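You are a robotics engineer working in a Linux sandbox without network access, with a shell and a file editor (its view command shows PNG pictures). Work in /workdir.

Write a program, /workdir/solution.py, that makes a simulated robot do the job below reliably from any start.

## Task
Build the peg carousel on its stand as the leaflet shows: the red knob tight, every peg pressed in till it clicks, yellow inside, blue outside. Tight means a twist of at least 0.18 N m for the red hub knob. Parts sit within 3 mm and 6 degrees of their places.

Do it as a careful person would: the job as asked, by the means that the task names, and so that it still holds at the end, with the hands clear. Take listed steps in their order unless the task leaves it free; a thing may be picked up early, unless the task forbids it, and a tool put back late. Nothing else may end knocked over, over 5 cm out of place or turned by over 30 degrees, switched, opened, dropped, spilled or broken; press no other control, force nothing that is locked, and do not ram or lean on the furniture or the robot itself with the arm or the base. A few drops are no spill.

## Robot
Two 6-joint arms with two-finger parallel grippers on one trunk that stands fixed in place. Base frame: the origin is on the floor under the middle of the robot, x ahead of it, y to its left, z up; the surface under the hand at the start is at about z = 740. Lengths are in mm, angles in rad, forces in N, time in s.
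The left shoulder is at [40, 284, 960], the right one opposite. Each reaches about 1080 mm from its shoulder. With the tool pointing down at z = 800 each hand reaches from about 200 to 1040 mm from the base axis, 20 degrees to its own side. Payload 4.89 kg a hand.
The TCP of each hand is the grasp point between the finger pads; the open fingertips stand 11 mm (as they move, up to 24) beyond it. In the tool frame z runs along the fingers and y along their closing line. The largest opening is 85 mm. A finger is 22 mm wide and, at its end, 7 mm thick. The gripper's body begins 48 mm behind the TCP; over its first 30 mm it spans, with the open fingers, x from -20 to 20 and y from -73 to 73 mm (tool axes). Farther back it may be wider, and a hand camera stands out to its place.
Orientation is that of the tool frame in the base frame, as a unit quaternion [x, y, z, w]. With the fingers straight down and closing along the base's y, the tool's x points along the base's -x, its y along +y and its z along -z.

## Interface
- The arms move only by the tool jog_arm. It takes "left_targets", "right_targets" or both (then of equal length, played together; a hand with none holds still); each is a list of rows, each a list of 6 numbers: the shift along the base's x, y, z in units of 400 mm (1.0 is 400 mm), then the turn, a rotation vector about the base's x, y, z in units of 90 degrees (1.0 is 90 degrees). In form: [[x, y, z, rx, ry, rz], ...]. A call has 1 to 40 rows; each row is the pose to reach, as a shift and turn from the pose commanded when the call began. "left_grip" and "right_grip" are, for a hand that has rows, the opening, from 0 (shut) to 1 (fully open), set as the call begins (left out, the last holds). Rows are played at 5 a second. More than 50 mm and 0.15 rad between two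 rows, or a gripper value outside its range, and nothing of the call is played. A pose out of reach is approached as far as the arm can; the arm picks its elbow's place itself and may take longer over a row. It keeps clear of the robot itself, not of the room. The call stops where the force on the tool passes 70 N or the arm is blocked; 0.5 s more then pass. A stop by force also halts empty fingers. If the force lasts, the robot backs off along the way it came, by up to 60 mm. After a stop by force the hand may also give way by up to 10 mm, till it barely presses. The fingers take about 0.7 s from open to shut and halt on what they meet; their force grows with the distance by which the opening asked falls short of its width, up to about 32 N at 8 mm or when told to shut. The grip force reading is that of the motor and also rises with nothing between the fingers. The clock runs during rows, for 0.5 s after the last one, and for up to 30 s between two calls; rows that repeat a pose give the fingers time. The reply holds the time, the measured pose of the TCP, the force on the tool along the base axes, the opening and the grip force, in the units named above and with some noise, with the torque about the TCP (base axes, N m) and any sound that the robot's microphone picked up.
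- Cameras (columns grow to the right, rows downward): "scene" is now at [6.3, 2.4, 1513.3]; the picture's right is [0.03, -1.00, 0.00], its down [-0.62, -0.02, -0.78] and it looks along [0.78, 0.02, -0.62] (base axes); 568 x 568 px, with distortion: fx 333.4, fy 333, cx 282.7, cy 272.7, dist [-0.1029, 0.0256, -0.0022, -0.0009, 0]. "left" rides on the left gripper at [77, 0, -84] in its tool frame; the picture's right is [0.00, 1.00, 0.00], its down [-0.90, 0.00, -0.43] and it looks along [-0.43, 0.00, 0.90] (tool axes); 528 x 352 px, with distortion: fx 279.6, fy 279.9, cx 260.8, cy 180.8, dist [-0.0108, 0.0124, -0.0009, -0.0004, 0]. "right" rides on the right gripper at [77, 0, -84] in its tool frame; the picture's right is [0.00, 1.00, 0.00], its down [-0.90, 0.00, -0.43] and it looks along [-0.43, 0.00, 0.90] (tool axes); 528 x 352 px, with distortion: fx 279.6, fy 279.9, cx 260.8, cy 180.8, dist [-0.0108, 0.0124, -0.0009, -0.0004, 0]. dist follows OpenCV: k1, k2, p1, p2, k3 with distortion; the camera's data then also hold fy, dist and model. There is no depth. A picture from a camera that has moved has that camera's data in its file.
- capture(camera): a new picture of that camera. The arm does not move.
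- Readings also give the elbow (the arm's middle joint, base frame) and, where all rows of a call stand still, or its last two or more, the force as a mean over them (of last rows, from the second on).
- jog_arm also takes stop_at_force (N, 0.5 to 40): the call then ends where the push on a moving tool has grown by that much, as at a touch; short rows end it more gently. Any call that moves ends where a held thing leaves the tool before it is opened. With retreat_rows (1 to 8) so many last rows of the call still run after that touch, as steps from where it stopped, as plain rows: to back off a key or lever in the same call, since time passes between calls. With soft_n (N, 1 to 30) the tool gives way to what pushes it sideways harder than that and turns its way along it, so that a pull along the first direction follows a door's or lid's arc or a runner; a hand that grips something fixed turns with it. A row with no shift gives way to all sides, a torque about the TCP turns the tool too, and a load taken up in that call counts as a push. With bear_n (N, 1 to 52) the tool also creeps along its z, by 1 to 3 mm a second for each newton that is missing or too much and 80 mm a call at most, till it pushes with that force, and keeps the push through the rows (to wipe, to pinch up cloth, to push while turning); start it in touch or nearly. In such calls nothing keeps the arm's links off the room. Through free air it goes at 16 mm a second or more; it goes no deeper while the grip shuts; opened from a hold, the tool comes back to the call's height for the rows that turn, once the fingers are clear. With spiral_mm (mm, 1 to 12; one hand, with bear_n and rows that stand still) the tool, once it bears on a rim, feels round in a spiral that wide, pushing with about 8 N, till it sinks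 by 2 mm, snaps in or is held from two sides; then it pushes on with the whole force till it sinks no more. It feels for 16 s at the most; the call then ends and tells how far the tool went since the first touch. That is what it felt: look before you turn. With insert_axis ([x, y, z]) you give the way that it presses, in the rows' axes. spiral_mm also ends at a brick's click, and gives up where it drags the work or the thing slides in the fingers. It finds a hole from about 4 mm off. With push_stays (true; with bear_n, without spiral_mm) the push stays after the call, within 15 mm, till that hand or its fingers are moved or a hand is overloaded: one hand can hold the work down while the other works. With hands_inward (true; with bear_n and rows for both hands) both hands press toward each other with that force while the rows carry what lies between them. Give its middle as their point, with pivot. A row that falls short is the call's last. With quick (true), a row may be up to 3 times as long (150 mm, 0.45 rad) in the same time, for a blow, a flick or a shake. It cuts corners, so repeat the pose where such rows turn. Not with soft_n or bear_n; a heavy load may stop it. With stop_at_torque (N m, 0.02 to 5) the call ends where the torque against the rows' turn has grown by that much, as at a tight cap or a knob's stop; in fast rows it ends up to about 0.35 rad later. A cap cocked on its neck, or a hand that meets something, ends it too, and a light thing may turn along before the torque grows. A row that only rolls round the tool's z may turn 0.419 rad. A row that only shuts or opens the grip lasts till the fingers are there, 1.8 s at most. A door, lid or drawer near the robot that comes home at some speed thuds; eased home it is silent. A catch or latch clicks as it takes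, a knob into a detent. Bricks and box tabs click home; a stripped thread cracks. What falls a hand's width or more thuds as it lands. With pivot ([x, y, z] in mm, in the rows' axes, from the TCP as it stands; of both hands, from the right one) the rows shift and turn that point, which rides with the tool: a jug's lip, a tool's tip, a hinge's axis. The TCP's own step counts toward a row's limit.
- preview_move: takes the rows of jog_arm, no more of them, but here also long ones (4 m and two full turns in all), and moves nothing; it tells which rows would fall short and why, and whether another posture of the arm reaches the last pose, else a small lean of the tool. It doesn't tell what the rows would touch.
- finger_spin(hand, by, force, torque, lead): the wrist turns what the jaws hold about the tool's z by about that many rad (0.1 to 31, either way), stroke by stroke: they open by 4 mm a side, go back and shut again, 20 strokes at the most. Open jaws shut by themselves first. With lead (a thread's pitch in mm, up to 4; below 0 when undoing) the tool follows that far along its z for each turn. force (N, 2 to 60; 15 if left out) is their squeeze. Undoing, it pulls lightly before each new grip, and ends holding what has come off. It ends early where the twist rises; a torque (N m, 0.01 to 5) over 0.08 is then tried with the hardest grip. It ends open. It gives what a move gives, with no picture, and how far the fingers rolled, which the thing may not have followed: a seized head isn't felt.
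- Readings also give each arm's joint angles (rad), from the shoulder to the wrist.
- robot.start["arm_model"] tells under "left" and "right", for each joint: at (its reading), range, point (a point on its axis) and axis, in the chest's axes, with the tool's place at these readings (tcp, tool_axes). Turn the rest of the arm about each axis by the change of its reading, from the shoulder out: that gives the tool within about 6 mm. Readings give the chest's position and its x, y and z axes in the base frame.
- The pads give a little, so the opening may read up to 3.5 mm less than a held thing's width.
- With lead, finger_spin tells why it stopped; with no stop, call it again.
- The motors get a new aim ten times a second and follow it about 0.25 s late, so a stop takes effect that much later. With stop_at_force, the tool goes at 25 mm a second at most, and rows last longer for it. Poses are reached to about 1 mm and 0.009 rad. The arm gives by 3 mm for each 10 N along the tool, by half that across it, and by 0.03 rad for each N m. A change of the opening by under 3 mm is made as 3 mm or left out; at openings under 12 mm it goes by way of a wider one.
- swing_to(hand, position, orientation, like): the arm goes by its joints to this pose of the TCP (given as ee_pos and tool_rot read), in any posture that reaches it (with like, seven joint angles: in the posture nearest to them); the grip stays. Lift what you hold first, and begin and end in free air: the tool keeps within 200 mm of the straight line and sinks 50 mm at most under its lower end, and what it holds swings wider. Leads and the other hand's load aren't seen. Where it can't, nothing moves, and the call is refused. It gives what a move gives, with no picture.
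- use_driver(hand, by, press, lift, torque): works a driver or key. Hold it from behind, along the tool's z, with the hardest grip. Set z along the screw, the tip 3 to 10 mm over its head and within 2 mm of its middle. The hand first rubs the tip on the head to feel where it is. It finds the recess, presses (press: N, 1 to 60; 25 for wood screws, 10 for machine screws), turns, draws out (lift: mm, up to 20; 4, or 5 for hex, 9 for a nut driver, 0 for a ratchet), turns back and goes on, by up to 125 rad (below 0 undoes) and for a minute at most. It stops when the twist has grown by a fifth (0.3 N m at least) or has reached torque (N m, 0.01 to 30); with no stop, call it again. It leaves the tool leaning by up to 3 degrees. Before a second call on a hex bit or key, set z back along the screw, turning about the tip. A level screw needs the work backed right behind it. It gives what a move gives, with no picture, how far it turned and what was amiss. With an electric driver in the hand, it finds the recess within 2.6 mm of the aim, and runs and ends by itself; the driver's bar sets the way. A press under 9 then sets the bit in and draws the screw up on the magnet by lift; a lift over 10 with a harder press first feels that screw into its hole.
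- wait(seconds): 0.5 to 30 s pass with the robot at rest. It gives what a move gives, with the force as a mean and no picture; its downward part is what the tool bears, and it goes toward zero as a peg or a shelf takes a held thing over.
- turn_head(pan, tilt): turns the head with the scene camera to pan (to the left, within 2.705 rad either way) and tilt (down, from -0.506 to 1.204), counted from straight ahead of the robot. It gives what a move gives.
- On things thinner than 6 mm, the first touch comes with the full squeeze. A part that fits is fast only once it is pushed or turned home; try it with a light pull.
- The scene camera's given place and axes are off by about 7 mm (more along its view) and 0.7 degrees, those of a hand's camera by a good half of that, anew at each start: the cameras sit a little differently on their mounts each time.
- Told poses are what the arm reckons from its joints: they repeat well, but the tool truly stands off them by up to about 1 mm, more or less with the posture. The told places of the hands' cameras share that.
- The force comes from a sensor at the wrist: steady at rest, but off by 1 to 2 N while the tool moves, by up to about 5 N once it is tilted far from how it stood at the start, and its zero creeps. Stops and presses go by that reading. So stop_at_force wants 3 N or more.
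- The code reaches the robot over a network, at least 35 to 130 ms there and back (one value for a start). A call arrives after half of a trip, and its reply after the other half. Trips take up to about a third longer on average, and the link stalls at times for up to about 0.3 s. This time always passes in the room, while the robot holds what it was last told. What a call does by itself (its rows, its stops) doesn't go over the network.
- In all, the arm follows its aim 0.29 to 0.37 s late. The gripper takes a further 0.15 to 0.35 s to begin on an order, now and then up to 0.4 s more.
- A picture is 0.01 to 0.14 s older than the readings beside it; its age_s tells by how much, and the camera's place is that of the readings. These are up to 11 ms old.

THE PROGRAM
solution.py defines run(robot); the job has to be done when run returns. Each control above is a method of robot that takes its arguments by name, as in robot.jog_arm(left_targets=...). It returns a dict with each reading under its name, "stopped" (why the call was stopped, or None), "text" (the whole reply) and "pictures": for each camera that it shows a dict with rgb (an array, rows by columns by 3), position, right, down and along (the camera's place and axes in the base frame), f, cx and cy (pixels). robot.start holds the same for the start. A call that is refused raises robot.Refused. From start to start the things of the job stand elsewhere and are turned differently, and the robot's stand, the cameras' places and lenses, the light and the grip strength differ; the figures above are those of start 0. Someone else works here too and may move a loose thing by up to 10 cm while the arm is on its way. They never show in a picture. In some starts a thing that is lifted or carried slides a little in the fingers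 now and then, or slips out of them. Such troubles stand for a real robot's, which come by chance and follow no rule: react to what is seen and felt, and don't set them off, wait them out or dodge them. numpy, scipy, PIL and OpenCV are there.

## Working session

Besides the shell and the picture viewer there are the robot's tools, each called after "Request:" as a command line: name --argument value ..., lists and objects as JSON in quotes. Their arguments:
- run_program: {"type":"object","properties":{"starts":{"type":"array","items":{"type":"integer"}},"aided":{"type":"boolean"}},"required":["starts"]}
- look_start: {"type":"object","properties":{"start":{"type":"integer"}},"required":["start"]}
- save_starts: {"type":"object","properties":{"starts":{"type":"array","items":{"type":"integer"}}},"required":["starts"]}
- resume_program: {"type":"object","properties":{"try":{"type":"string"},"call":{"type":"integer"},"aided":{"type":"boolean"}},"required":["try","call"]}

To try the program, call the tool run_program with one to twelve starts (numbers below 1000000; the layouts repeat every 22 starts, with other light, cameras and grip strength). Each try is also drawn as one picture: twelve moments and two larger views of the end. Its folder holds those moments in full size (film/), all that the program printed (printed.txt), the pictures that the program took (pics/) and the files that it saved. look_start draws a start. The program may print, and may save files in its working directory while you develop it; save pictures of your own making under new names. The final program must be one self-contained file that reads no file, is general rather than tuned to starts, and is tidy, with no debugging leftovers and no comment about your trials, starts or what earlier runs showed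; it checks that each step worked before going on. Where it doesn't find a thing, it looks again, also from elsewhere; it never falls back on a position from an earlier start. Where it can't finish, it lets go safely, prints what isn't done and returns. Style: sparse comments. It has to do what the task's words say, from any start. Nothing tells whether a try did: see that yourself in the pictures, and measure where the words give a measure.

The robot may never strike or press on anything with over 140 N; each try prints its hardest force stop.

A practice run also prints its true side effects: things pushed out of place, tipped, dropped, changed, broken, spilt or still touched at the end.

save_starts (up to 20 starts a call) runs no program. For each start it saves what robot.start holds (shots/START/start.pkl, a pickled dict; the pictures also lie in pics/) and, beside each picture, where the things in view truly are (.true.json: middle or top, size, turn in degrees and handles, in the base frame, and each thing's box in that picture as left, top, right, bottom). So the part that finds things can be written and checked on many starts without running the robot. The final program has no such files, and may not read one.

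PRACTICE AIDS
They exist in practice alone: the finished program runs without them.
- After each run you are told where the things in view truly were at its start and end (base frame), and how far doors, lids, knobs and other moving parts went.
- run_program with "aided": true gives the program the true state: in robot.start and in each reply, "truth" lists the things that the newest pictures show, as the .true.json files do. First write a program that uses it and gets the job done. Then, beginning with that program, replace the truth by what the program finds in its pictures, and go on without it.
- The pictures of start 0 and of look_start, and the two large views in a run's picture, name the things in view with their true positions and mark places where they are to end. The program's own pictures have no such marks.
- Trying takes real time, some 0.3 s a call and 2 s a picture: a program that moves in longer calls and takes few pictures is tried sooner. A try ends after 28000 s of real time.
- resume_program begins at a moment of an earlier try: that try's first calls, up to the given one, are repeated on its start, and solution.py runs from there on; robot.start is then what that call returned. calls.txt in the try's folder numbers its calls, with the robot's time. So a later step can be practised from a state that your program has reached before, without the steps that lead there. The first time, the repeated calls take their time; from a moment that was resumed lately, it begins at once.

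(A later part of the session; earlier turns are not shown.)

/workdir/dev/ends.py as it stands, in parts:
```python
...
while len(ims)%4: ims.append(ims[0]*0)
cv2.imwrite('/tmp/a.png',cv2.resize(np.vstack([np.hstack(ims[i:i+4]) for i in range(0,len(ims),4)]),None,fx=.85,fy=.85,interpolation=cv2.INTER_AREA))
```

View /workdir/runs/035_start3303/film.png

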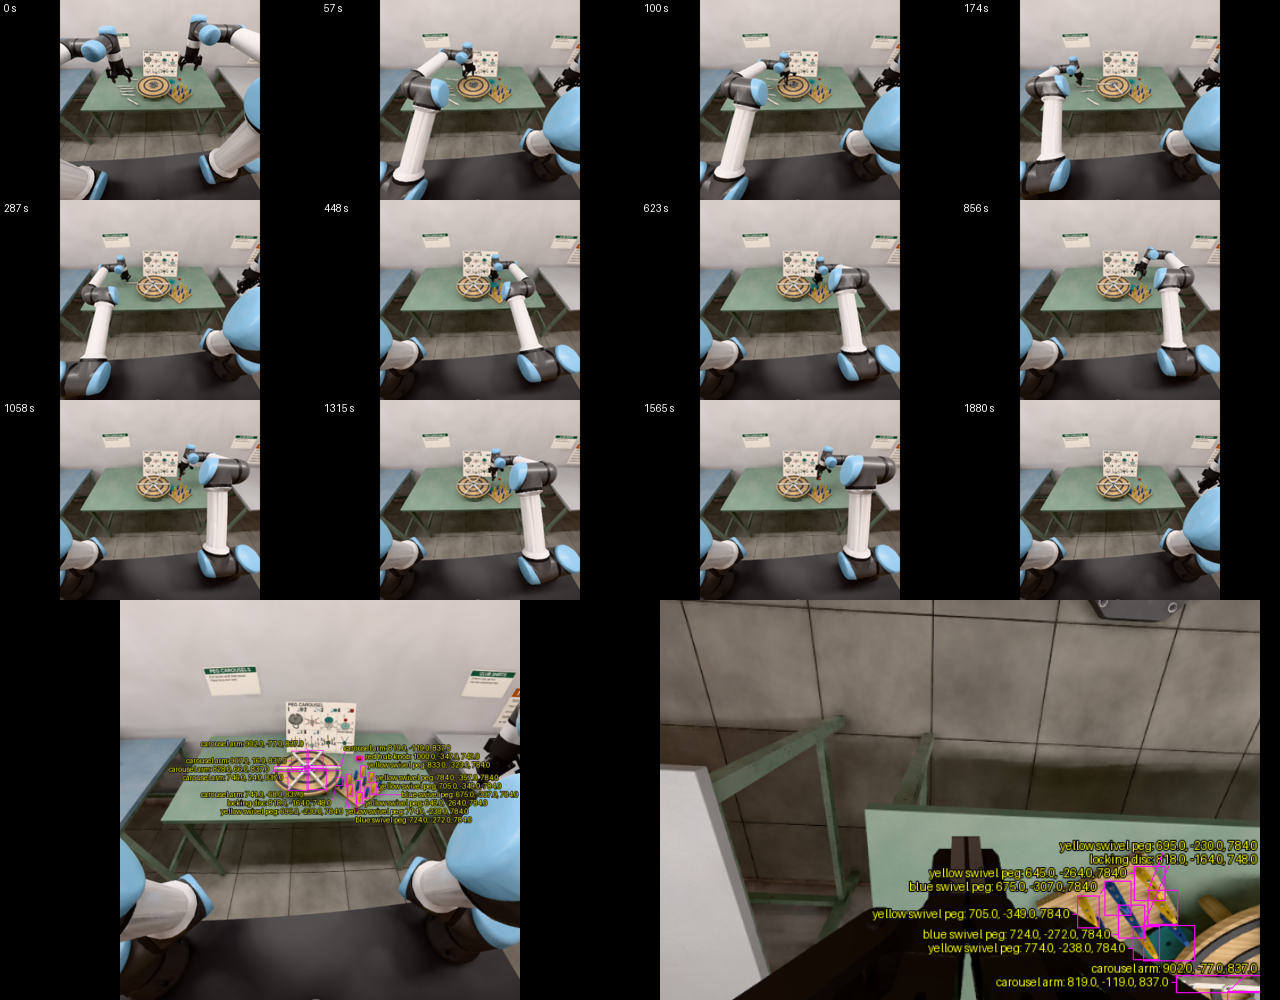

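```bash
cd /workdir && cat > dev/pics.py <<'E'
# usage: pics.py run cols scale n...
import sys,glob,cv2,numpy as np
run,cols,sc=sys.argv[1],int(sys.argv[2]),float(sys.argv[3]); ims=[]
for n in sys.argv[4:]:
    f=glob.glob(f'/workdir/runs/{run}/pics/{int(n):03d}_*.png')[0]; im=cv2.imread(f)[::-1,::-1].copy()
    im=cv2.resize(im,None,fx=sc,fy=sc,interpolation=cv2.INTER_AREA); cv2.putText(im,n,(4,18),0,0.6,(0,255,255),2); ims.append(im)
while len(ims)%cols: ims.append(ims[0]*0)
cv2.imwrite('/tmp/a.png',np.vstack([np.hstack(ims[i:i+cols]) for i in range(0,len(ims),cols)]))
E
python3 dev/pics.py 035_start3303 4 0.7 212 217 222 226 228 230 240 242 245 247 256 258 271 285 299 313 590 598 602 608; sed -n 195,260p runs/035_start3303/calls.txt | tr '\n' ';'
```

```text
195 366.5 s jog_arm;196 366.6 s capture;197 375.2 s jog_arm;198 380.6 s jog_arm;199 382.4 s jog_arm;200 383.4 s jog_arm;201 387.5 s jog_arm;202 388.4 s jog_arm;203 393.3 s jog_arm;204 395.3 s jog_arm;205 395.3 s capture;206 400.1 s jog_arm;207 400.1 s capture;208 403.6 s jog_arm;209 403.7 s capture;210 407.1 s jog_arm;211 407.2 s capture;212 413.2 s jog_arm;213 416.6 s jog_arm;214 417.7 s jog_arm;215 420.3 s jog_arm;216 421.3 s jog_arm;217 423.9 s jog_arm;218 425.9 s jog_arm;219 425.9 s capture;220 430.6 s jog_arm;221 430.7 s capture;222 434.1 s jog_arm;223 434.2 s capture;224 437.7 s jog_arm;225 437.7 s capture;226 443.8 s jog_arm;227 447.2 s jog_arm;228 448.3 s jog_arm;229 450.1 s jog_arm;230 451.1 s jog_arm;231 453.5 s jog_arm;232 455.3 s jog_arm;233 455.4 s capture;234 460.1 s jog_arm;235 460.2 s capture;236 463.6 s jog_arm;237 463.7 s capture;238 467.1 s jog_arm;239 467.2 s capture;240 474.1 s jog_arm;241 477.4 s jog_arm;242 478.7 s jog_arm;243 479.7 s jog_arm;244 482.1 s jog_arm;245 484.1 s jog_arm;246 484.1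 s capture;247 488.9 s jog_arm;248 488.9 s capture;249 492.4 s jog_arm;250 492.4 s capture;251 495.9 s jog_arm;252 496.0 s capture;253 502.2 s jog_arm;254 505.6 s jog_arm;255 506.9 s jog_arm;256 507.9 s jog_arm;257 510.3 s jog_arm;258 512.2 s jog_arm;259 512.3 s capture;260 517.1 s jog_arm;
```

View /tmp/a.png

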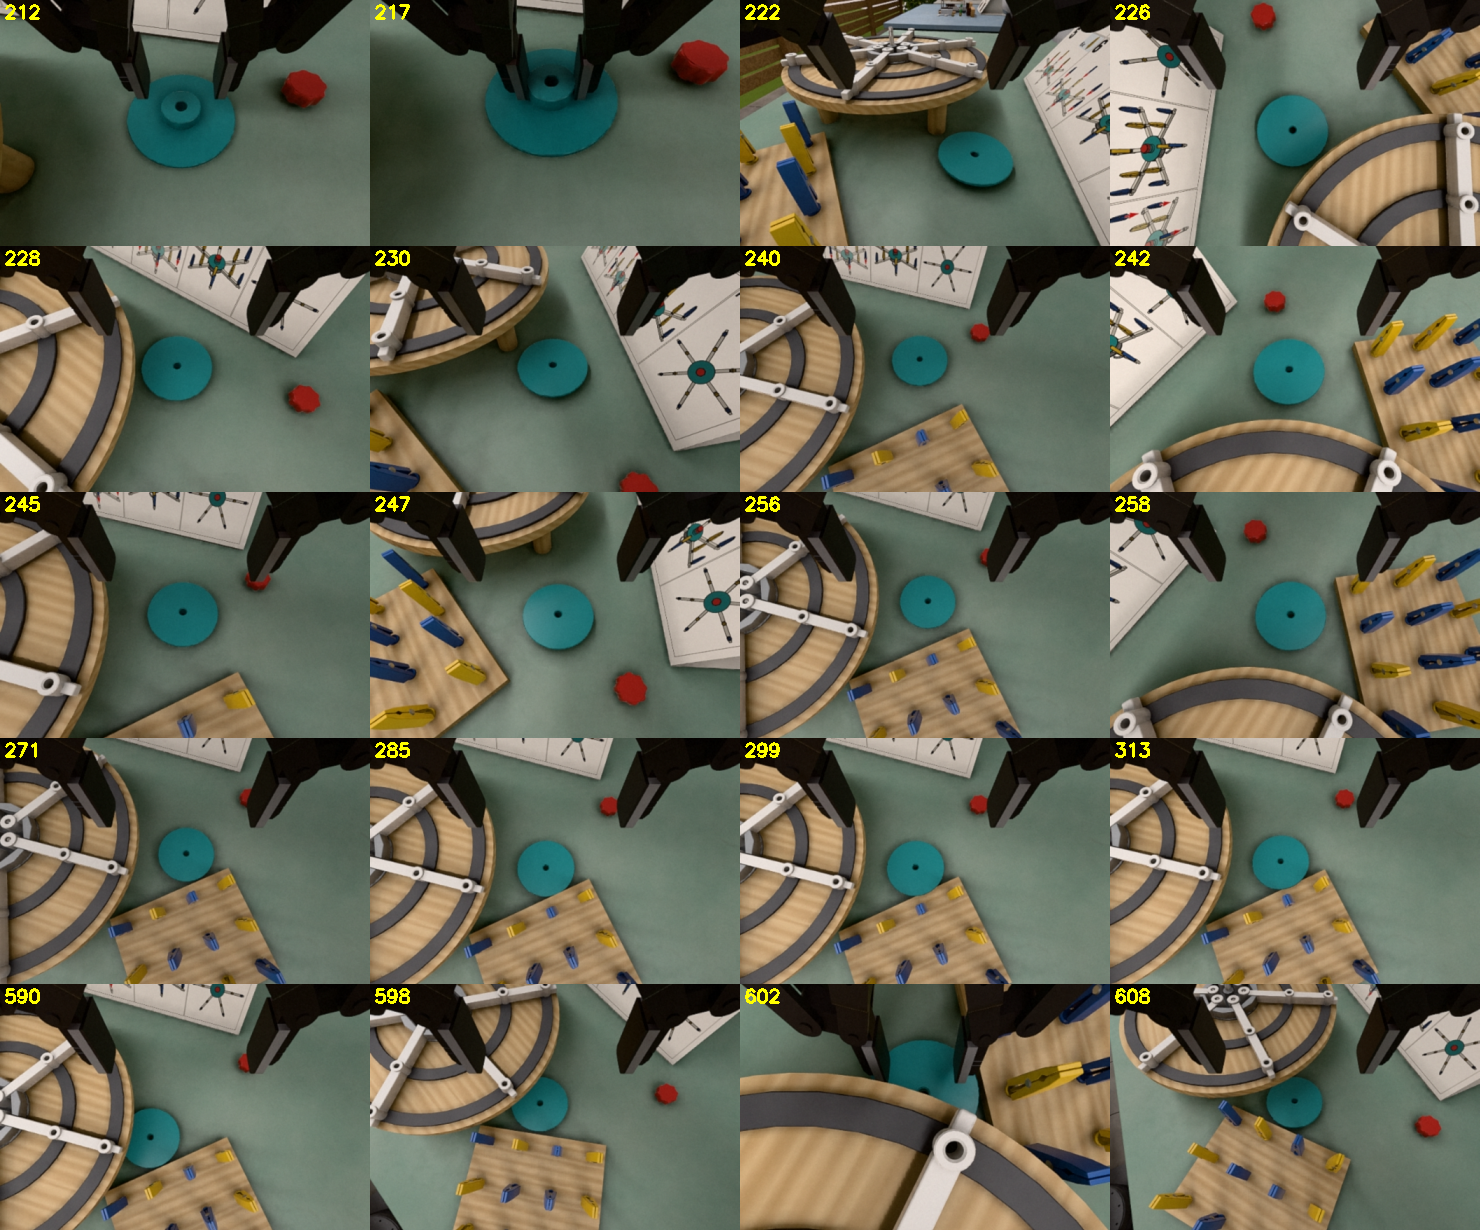

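```bash
cd /workdir && ls runs/035_start3312/pics/*.png | sed 's/.*\///;s/.png//;s/_right/r/;s/_left/l/' | sort -n | tr '\n' ' '; cat dev/data.py | head -60; cat dev/go.py; cat dev/sum.py; cat dev/lg.sh
```

```text
000_scene 000l 000r 004r 006r 009r 011r 014r 016r 019r 021r 024r 031l 033l 036l 038l 041l 043l 046l 048l 050l 054l 059l 064l 070l 074l 079l 083l 088l 091l 095l 101l 105l 110l 115l 120l 124l 129l 134l 138l 142l 147l 152l 155l 159l 162l 168l 170l 175l 179l 185l 192r 196r 199r 205r 207r 211r 216r 226l 230l 234l 239l 243l 247l 250l 254l 256l 259l 264r 268r 272r 282r 315r 318r 322r 326r 328r 343r 347r 350r 352r 371l 375l 378l 380l 398r 402r 406r 408r 427l 431l 435l 453r 457r 460r 480l 483l 485l 490r 494r 497r 499r 530r 532r 534r 536r 540r 544r 548r 553r 557r 561r 567r 572r 575r 577r 592r 596r 599r 615r 619r 623r 625r 645l 649l 654l 670l 674l 678l 680l 698l 703l 706l 708l 725l 727l 729l 734r 738r 747l 749l 751l import pickle,glob,sys,time
for f in sorted(glob.glob('/workdir/src/[0-4]*.py')): exec(compile(open(f).read(),f,'exec'))
np.set_printoptions(precision=2,suppress=True,linewidth=200)
STARTS=[1,2,3,5,7,8,9,12,14,16,18,19]
def raw(s): return pickle.load(open(f'/workdir/runs/006_start{s}/views.pkl','rb'))
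def views(s): return {k:View(d['pic'],d['tool'],d['opening']) for k,d in raw(s).items()}
def sheet(ims,cols,out,scale=1):
    ims=[np.clip(i,0,255).astype(np.uint8) for i in ims]; ims=[np.dstack([i]*3) if i.ndim==2 else i for i in ims]
    ims=[cv2.resize(i,None,fx=scale,fy=scale,interpolation=cv2.INTER_AREA if scale<1 else cv2.INTER_CUBIC) for i in ims]
    H=max(i.shape[0] for i in ims);W=max(i.shape[1] for i in ims)
    ims=[np.pad(i,((0,H-i.shape[0]),(0,W-i.shape[1]),(0,0))) for i in ims]
    while len(ims)%cols: ims.append(ims[0]*0)
    cv2.imwrite(out,np.vstack([np.hstack(ims[i:i+cols]) for i in range(0,len(ims),cols)])[...,::-1])
def calviews(s):
    C=pickle.load(open('/workdir/dev/cal.pkl','rb')); V=views(s)
    for k,v in V.items(): x=C[s,k[0]]; v.remount(np.r_[x[3:6],x[6:9]/300])
    return V,flat(*C[s,'l'][:3])
def old(n,run='004_start0'):
    x0=np.load('/workdir/dev/x0.npy'); d=pickle.load(open(f'/workdir/runs/{run}/{n}.pkl','rb')); side='left' if n[0] in 'LAG' else 'right'; r=d['r']
    x=x0[8:14] if side=='left' else x0[14:20]
    return View(d['pic'],frame(r[side+'_ee_pos'],Rotation.from_quat(r[side+'_tool_rot']).as_rotvec()),r[side+'_opening'],np.r_[x[:3],x[3:]/200])
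def plane(o,u,w,a0,a1,b0,b1,res):
    A,B=np.meshgrid(np.arange(a0,a1,res),np.arange(b1,b0,-res)); return np.array(o,float)+A[...,None]*u+B[...,None]*w
def grid(im,a0,b1,res,step=5):
    im=np.ascontiguousarray(np.clip(im,0,255).astype(np.uint8)); h,w=im.shape[:2]
    for k in range(-200,200,step):
        x=int(round((k-a0)/res)); y=int(round((b1-k)/res))
        if 0<=x<w: im[::8,x]=(255,0,0); k%(2*step) or cv2.putText(im,str(k),(x+1,10),0,0.35,(255,0,255),1)
        if 0<=y<h: im[y,::8]=(255,0,0); k%(2*step) or cv2.putText(im,str(k),(0,y-2),0,0.35,(255,0,255),1)
    return im
import json
def rec(run): return {d['n']:d for d in pickle.load(open(f'/workdir/runs/{run}/views.pkl','rb'))}
_REC={}
def rview(run,n):
    R=_REC.get(run) or _REC.setdefault(run,rec(run)); d=R[n]; F=sorted([f for f in glob.glob(f'/workdir/runs/{run}/pics/*t.png') if '/000_' not in f],key=lambda f:int(f.split('/')[-1].split('_')[0]))
    assert len(F)==len(R),(len(F),len(R))
    b=F[list(R).index(n)][:-4]; p=json.load(open(b+'.json')); p['rgb']=cv2.imread(b+'.png')[...,::-1]
    return View(p,d['tool'],d['opening'],d['mount'],d['gain'])
def drawn(run,n,scale=1,over=True):
    v=rview(run,n); im=cv2.resize(np.clip(v.rgb,0,255).astype(np.uint8),None,fx=scale,fy=scale,interpolation=cv2.INTER_CUBIC)
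    for k,c,p,pl in _REC[run][n]['things'] if over else ():
        for sh in () if k in('stand','leaflet') else BODIES[k] if p[2,2]<.7 else FACES.get(k,BODIES[k]):
            px=(v.project(apply(p,sh))+0.5)*scale-0.5
            if abs(px).max()<3000: cv2.polylines(im,[cv2.convexHull(np.round(px*8).astype(np.int32))],True,(255,0,255),1,cv2.LINE_AA,3)
    im=np.ascontiguousarray(im[::-1,::-1]); cv2.putText(im,str(n),(4,16),0,0.6,(255,255,0),2); return im
def state(run,n):
    d=rec(run)[n]
    class Rb: start=pickle.load(open('/workdir/shots/0/start.pkl','rb'))
    T=[]
    for k,c,p,pl in d['things']: t=Thing(k,p,c); t.fitted_to=T[0] if pl else None; T.append(t)
    B=Bench(T[0].pose); B.things=[B.stand]+T[1:]; H=[Hand(Rb,x) for x in('left','right')]
    for h in H: h.pose=h.aim=Planner.parked(h)
    h=H[d['side']=='right']; h.pose=h.aim=d['tool']; h.opening=d['opening']
    if d['held']: h.take(min([t for t in T if t.kind==d['held'][0]],key=lambda t:gap_between(t.pose,d['held'][2])[0]))
    return B,Planner(B,H),h
class Rb: pass
def bench_of(s):
    V,H=calviews(s); rb=Rb(); rb.start=pickle.load(open(f'/workdir/shots/{s}/start.pkl','rb'))
    H=H@flat(0,0,0,hub_yaw([v for k,v in V.items() if 'cal' in k],H))
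    for side in 'lr':
_run=run
def run(robot):
    t=time.process_time(); _run(Spy(robot)); log('cpu %.0f'%(time.process_time()-t))
import sys,re,glob,collections,numpy as np
for d in sorted(glob.glob(f'/workdir/runs/{sys.argv[1]}_*'),key=lambda d:int(d.split('start')[1])):
    L=open(d+'/log.txt').read().split('\n'); held=''
    ev=[]; F=0
    for l in L:
        if m:=re.search(r' pick \w+ (\w+ \w+)',l): held=m[1]
        n=l.split()[0] if l.strip() else ''
        if m:=re.search(r'SETBACK in (fit_part|inspect|recover) (.*)',l): ev.append(f'{n}:{m[2]}'.replace('the ','').replace(' is not where it was',' moved'))
        if 'left the tool' in l: ev.append(f'{n}:SLIP {held}')
        if m:=re.search(r'heard: ([^|]*)',l):
            if 'snap' not in m[1]: ev.append(f'{n}:HEARD {m[1][:20]}')
        if re.search(r' (push_home|put_away|drag|CRASH|REFUSED) ',l) and 'PLAN' not in l: ev.append(n+':'+l.split()[2])
        if 'spiral_mm' in l: ev.append(f'{n}:spiral {held}')
        if m:=re.search(r' F (\[.*?\])',l): F=max(F,np.linalg.norm(eval(m[1])))
    ev=[e for e in ev if 'stopped on its way' not in e or not any(x.startswith(e.split(':')[0]+':SLIP') for x in ev)]
    print(d.split('/')[-1],'clicks',sum(bool(re.search('heard.*snap',l)) for l in L),'Fmax %.0f'%F,'; '.join(ev))
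#!/bin/bash
# lg.sh run from to [pattern to drop]
awk -v a=$2 -v b=$3 '$1>=a && $1<=b' /workdir/runs/$1/log.txt | grep -vE "look (left|right)|${4:-zzzz}" | sed 's/  */ /g; s/^ *//; s/^\([0-9]*\) [0-9.]* /\1 /' | cut -c1-${W:-170}
```

```bash
cd /workdir && python3 dev/pics.py 035_start3312 4 0.7 264 268 272 282 315 318 322 326 490 494 497 499 530 532 534 536 540 544 548 553; sed -n 255,300p runs/035_start3312/calls.txt | tr '\n' ';' | sed 's/ s jog_arm//g'; echo; sed -n 455,500p runs/035_start3312/calls.txt | tr '\n' ';'| sed 's/ s jog_arm//g'
```

```text
255 600.2;256 601.4;257 602.2;258 603.1;259 604.2;260 605.1;261 605.9;262 607.0;263 607.9;264 608.8;265 609.9;266 610.8;267 611.6;268 613.1;269 614.4;270 615.9;271 619.8;272 621.7;273 621.8 s capture;274 624.2;275 627.9;276 627.9 s capture;277 628.8;278 631.2;279 632.4;280 632.5 s capture;281 633.9;282 639.1;283 640.5;284 640.6 s capture;285 641.7;286 641.8 s capture;287 642.9;288 644.3;289 645.1;290 646.0;291 646.9;292 647.7;293 648.6;294 649.5;295 650.5;296 651.5;297 652.8;298 654.3;299 659.2;300 659.3 s capture;
455 908.2;456 909.1;457 910.0;458 910.8;459 911.7;460 912.6;461 913.4;462 914.3;463 915.1;464 916.0;465 916.9;466 917.7;467 918.6;468 919.5;469 920.5;470 921.8;471 923.3;472 924.8;473 930.0;474 931.2;475 932.9;476 933.7;477 935.4;478 937.0;479 940.0;480 941.9;481 941.9 s capture;482 948.0;483 948.1 s capture;484 951.4;485 951.5 s capture;486 954.4;487 954.5 s capture;488 959.9;489 961.8;490 961.8 s capture;491 962.7;492 965.1;493 966.4;494 966.4 s capture;495 967.9;496 973.0;497 975.9;498 975.9 s capture;499 977.7;500 979.0;
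```

View /tmp/a.png

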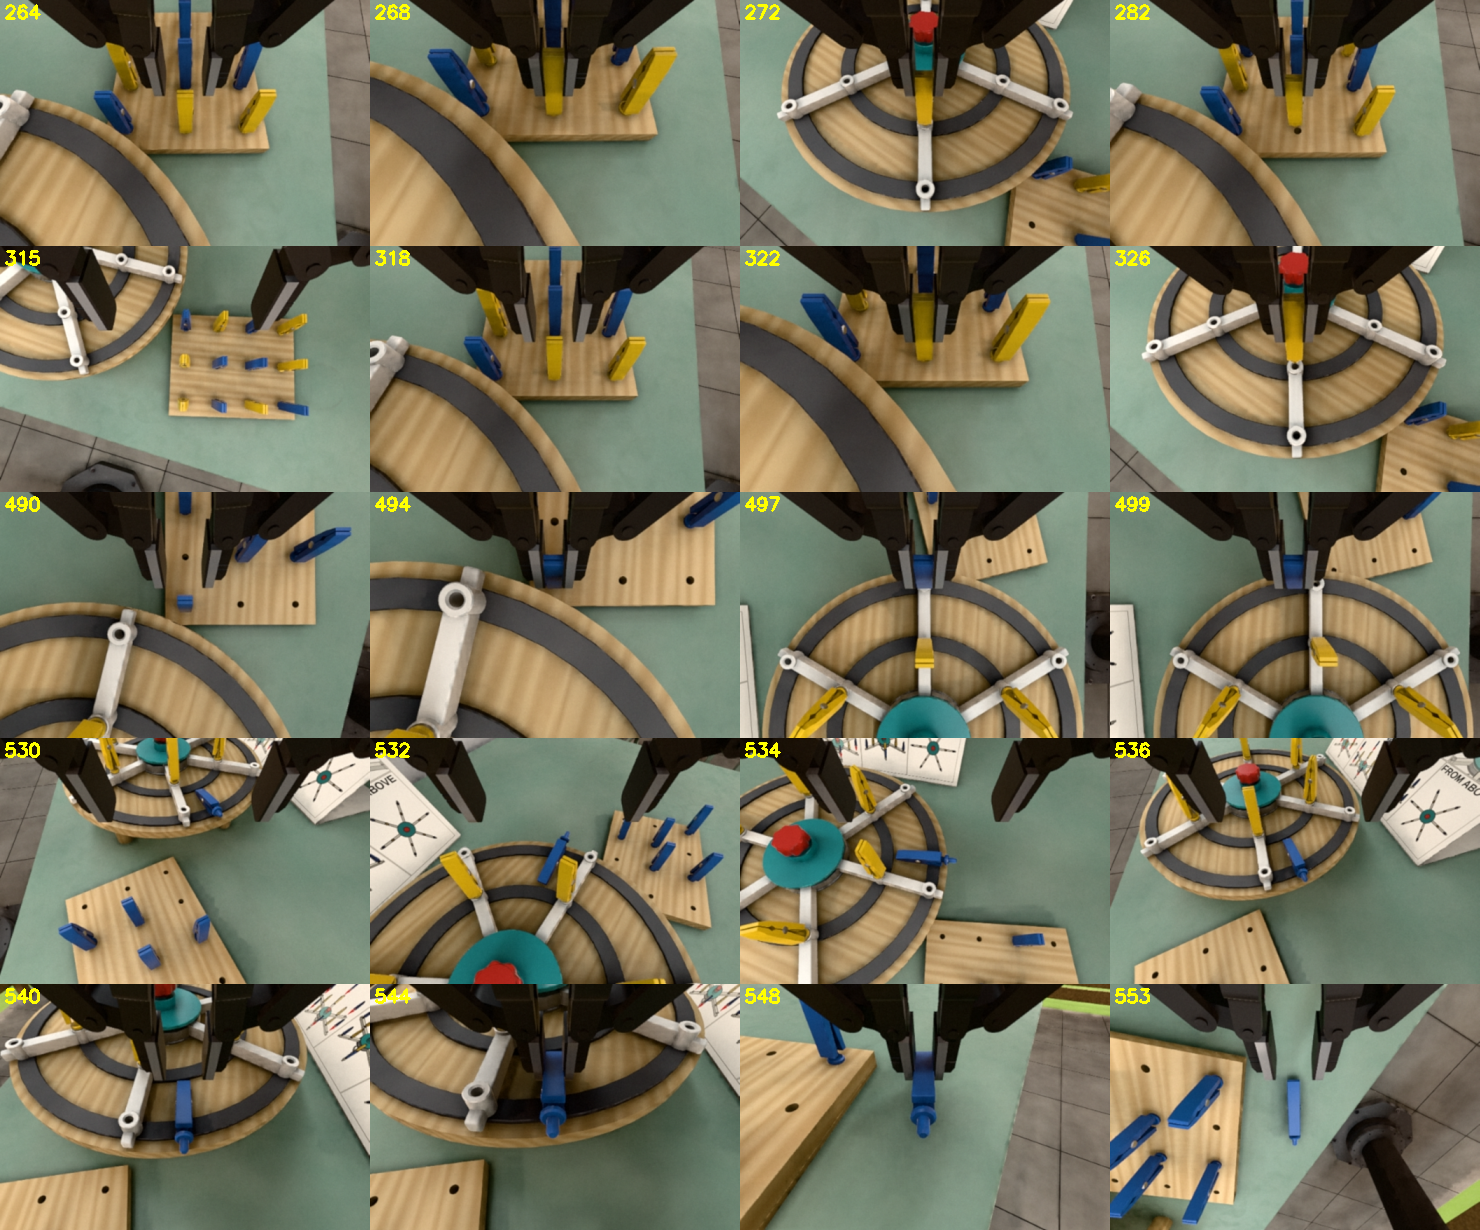

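```bash
cd /workdir && cat dev/sub.py; grep -n "OPEN\[\|WIDTH\[" src/*.py | cut -c1-170; sed -n 60,90p dev/data.py; cat dev/mc.py | head -50
```

```text
def sub(f,*pairs):
    f='/workdir/'+f; s=open(f).read()
    for a,b in zip(pairs[::2],pairs[1::2]):
        assert a in s,(f,a); s=s.replace(a,b)
    open(f,'w').write(s)
def between(f,a,b,new):
    f='/workdir/'+f; s=open(f).read(); i=s.index(a); j=s.index(b,i) if b else len(s); open(f,'w').write(s[:i]+new+s[j:])
src/47_plan.py:75:        self.balls, self.checked = gripper_balls(OPEN[kind]), set()
src/50_job.py:171:        self.travel(hand, backed(part.pose @ grasp, part.kind), OPEN[part.kind])
src/50_job.py:185:        if not -4 < hand.opening - WIDTH[part.kind] < 6:
src/50_job.py:245:        hand.set_opening(hand.opening + 3.5 if one_finger_below else OPEN[kind])
src/50_job.py:308:                    and hand.room(down, gripper_balls(OPEN[part.kind]), obstacles) > 0)
src/60_steps.py:114:            place = seat[:3, 3] + (max(height + 2, 4.5) + fingertip(WIDTH["knob"])) * UP
src/60_steps.py:115:            hand.line(shifted(hand.aim, place - hand.aim[:3, 3]), opening=OPEN["knob"])
    for side in 'lr':
        g=white_balance([v for k,v in V.items() if 'cal' in k and k[0]==side],H)
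        for k,v in V.items():
            if k[0]==side: v.rgb*=np.float32(g)
    B=Bench(H); P=Planner(B,[Hand(rb,x) for x in('left','right')])
    for k,v in V.items(): B.notice(v) if 'sur' in k else B.map_ground(v)
    B.find_leaflet(); return B,P,V
COL=dict(white=(255,255,255),teal=(0,200,200),red=(255,40,40),blue=(60,90,255),yellow=(255,230,0),wood=(200,150,80))
def top(B,label='',sc=0.5):
    W,Hh=int(1300*sc),int(850*sc); ys,xs=np.meshgrid(650-np.arange(W)/sc,1350-np.arange(Hh)/sc)
    bare=View.pick(B.bare,(np.stack([xs,ys],-1)-B.grid[0,0,:2])[...,::-1]/4); im=np.ascontiguousarray((bare[...,None]*(40,80,50)).astype(np.uint8))
    px=lambda p:np.round(np.c_[(650-p[:,1])*sc,(1350-p[:,0])*sc]).astype(np.int32)
    for y in(-420,420):
        for r in (900,1000,1100): cv2.circle(im,tuple(px(np.array([[60,y]]))[0].tolist()),int(r*sc),(70,70,70),1)
    for t in B.things:
        for s in SOLIDS[t.kind][:1 if t.kind=='leaflet' else 9]: cv2.polylines(im,[cv2.convexHull(px(apply(t.pose,corners(s))))],True,COL[t.colour],1)
    cv2.putText(im,str(label),(5,20),0,0.7,(255,255,0),2); return im
def crop(run,n,p,half=40,scale=3,over=False):
    v=rview(run,n); im=drawn(run,n,scale,over)[::-1,::-1]; c=np.round((v.project(np.array(p,float))+0.5)*scale).astype(int); h=int(half*scale)
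    im=np.pad(im,((h,h),(h,h),(0,0))); c=np.clip(c,0,[im.shape[1]-2*h,im.shape[0]-2*h]); im=np.ascontiguousarray(im[c[1]:c[1]+2*h,c[0]:c[0]+2*h][::-1,::-1]); cv2.putText(im,str(n),(4,16),0,0.5,(255,255,0),1); return im
def snapshot(run,n=10**9):
    S=pickle.load(open(f'/workdir/runs/{run}/states.pkl','rb')); n=max(k for k in S if k<=n); d=S[n]
    rb=Rb(); rb.start=pickle.load(open('/workdir/shots/0/start.pkl','rb')); H=[Hand(rb,x) for x in('left','right')]
    T=[Thing(*t[:3]) for t in d['things']]
    for t,e in zip(T,d['things']): t.fitted_to=None if e[3] is None else T[e[3]]
    B=Bench(frame(d['grid'])); B.stand=T[0]; B.things=T; B.facing=d['facing']; B.bare[:]=np.unpackbits(d['bare'])[:B.bare.size].reshape(B.bare.shape)
    for h in H: h.pose=h.aim=Planner.parked(h)
    return B,Planner(B,H),n
# Monte Carlo: move one part by up to 100 mm, see whether the planner copes
exec(open('/workdir/dev/data.py').read())
for f in sorted(glob.glob('/workdir/src/[5-6]*.py')): exec(compile(open(f).read(),f,'exec'))
L={3: '013_start3', 5: '013_start5', 7: '013_start7', 10: '021_start32', 11: '021_start33', 4: '021_start26', 6: '021_start28', 13: '021_start35', 15: '021_start37', 17: '021_start39', 2: '021_start24', 9: '021_start31', 14: '021_start36', 18: '021_start40', 19: '021_start41', 20:'028_start20', 21:'028_start21', 0:'023_start22', 1:'023_start23', 8:'023_start30', 12:'023_start34', 16:'023_start38'}
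def at_step(r,kind):
    S=pickle.load(open(f'/workdir/runs/{r}/states.pkl','rb'))
    for n in sorted(S):
        fit=[t[0] for t in S[n]['things'] if t[3] is not None]
        if kind=='arm' or fit.count('arm')==6: break
    B,P,n=snapshot(r,n)
    if kind=='knob':
        for d in B.loose('disc'): d.pose=B.stand.pose@SEATS['disc','teal'][0]; d.fitted_to=B.stand
    return B,P,n
def ways(P,m):
    h=m.hand; out=''
    T=shifted(m.start,HOVER*UP) if len(m[3])==3 else backed(m.part.pose@m.grasp,m.part.kind); h.opening=0 if len(m[3])==3 else OPEN[m.part.kind]
    if P.route(h,T) is None: out+='!NOWAYIN'
    if len(m[3])==3: h.aim=h.pose=shifted(T,m.stroke); goal=P.parked(h)
    else:
        keep=m.part.pose; h.pose=keep@m.grasp; h.take(m.part); h.opening=WIDTH[m.part.kind]; h.aim=h.pose=shifted(h.pose,LIFT[m.part.kind]*UP); goal=h.over(m.goal,LIFT[m.part.kind])
    if P.route(h,goal) is None: out+='!NOWAYOUT'
    h.held=None; h.aim=h.pose=P.parked(h); return out
_r=np.random.default_rng(0)
def solve(B,P,part):
    kind=part.kind; up=kind=='knob'; out=[]
    goals=[B.stand.pose@s for s in SEATS[kind,part.colour]]
    for _ in range(6):
        if m:=P.carry(part,goals,up): return out+['ok'+ways(P,m)]
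        if m:=P.stopover(part,goals,up): out.append('via'+ways(P,m)); part.pose=m.goal
        elif m:=P.clearing(part): out.append('clear'); m.part.pose=m.goal
        elif m:=P.drag(part): out.append('drag-%s%s'%(m[0].kind,m[3][:2].round())+ways(P,m)); m[0].dragged+=m[3]; B.move(m[0],shifted(m[0].pose,m[3]+np.r_[_r.normal(0,1.5,2),0]))
        else: break
    return out+['STUCK']
if __name__=='__main__':
    rng=np.random.default_rng(int(sys.argv[1])); kinds=sys.argv[3:]
    for i in range(int(sys.argv[2])):
        l=rng.choice(list(L)); kind=rng.choice(kinds); B,P,n=at_step(L[l],kind)
        part=rng.choice(B.loose(kind)); home=part.pose
        for _ in range(50):
            a=rng.uniform(0,6.3); d=rng.uniform(40,100); part.pose=shifted(home,(d*np.cos(a),d*np.sin(a),0))
            if Obstacles([t for t in B.things if t is not part]).room(carried(part.pose,BALLS[kind]),5,-np.inf)>3: break
        else: continue
        if kind=='arm': B.things=[t for t in B.things if t.kind!='arm' or t is part]
        p=part.middle; t=time.time(); res=solve(B,P,part)
        print(l,kind,p[:2].round(),'reach',round(min(np.hypot(*(p-h.kin.shoulder)[:2]) for h in P.hands)),'hub',round(np.hypot(*(p-B.stand.middle)[:2])),*res,'%.0fs'%(time.time()-t),flush=True)
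```

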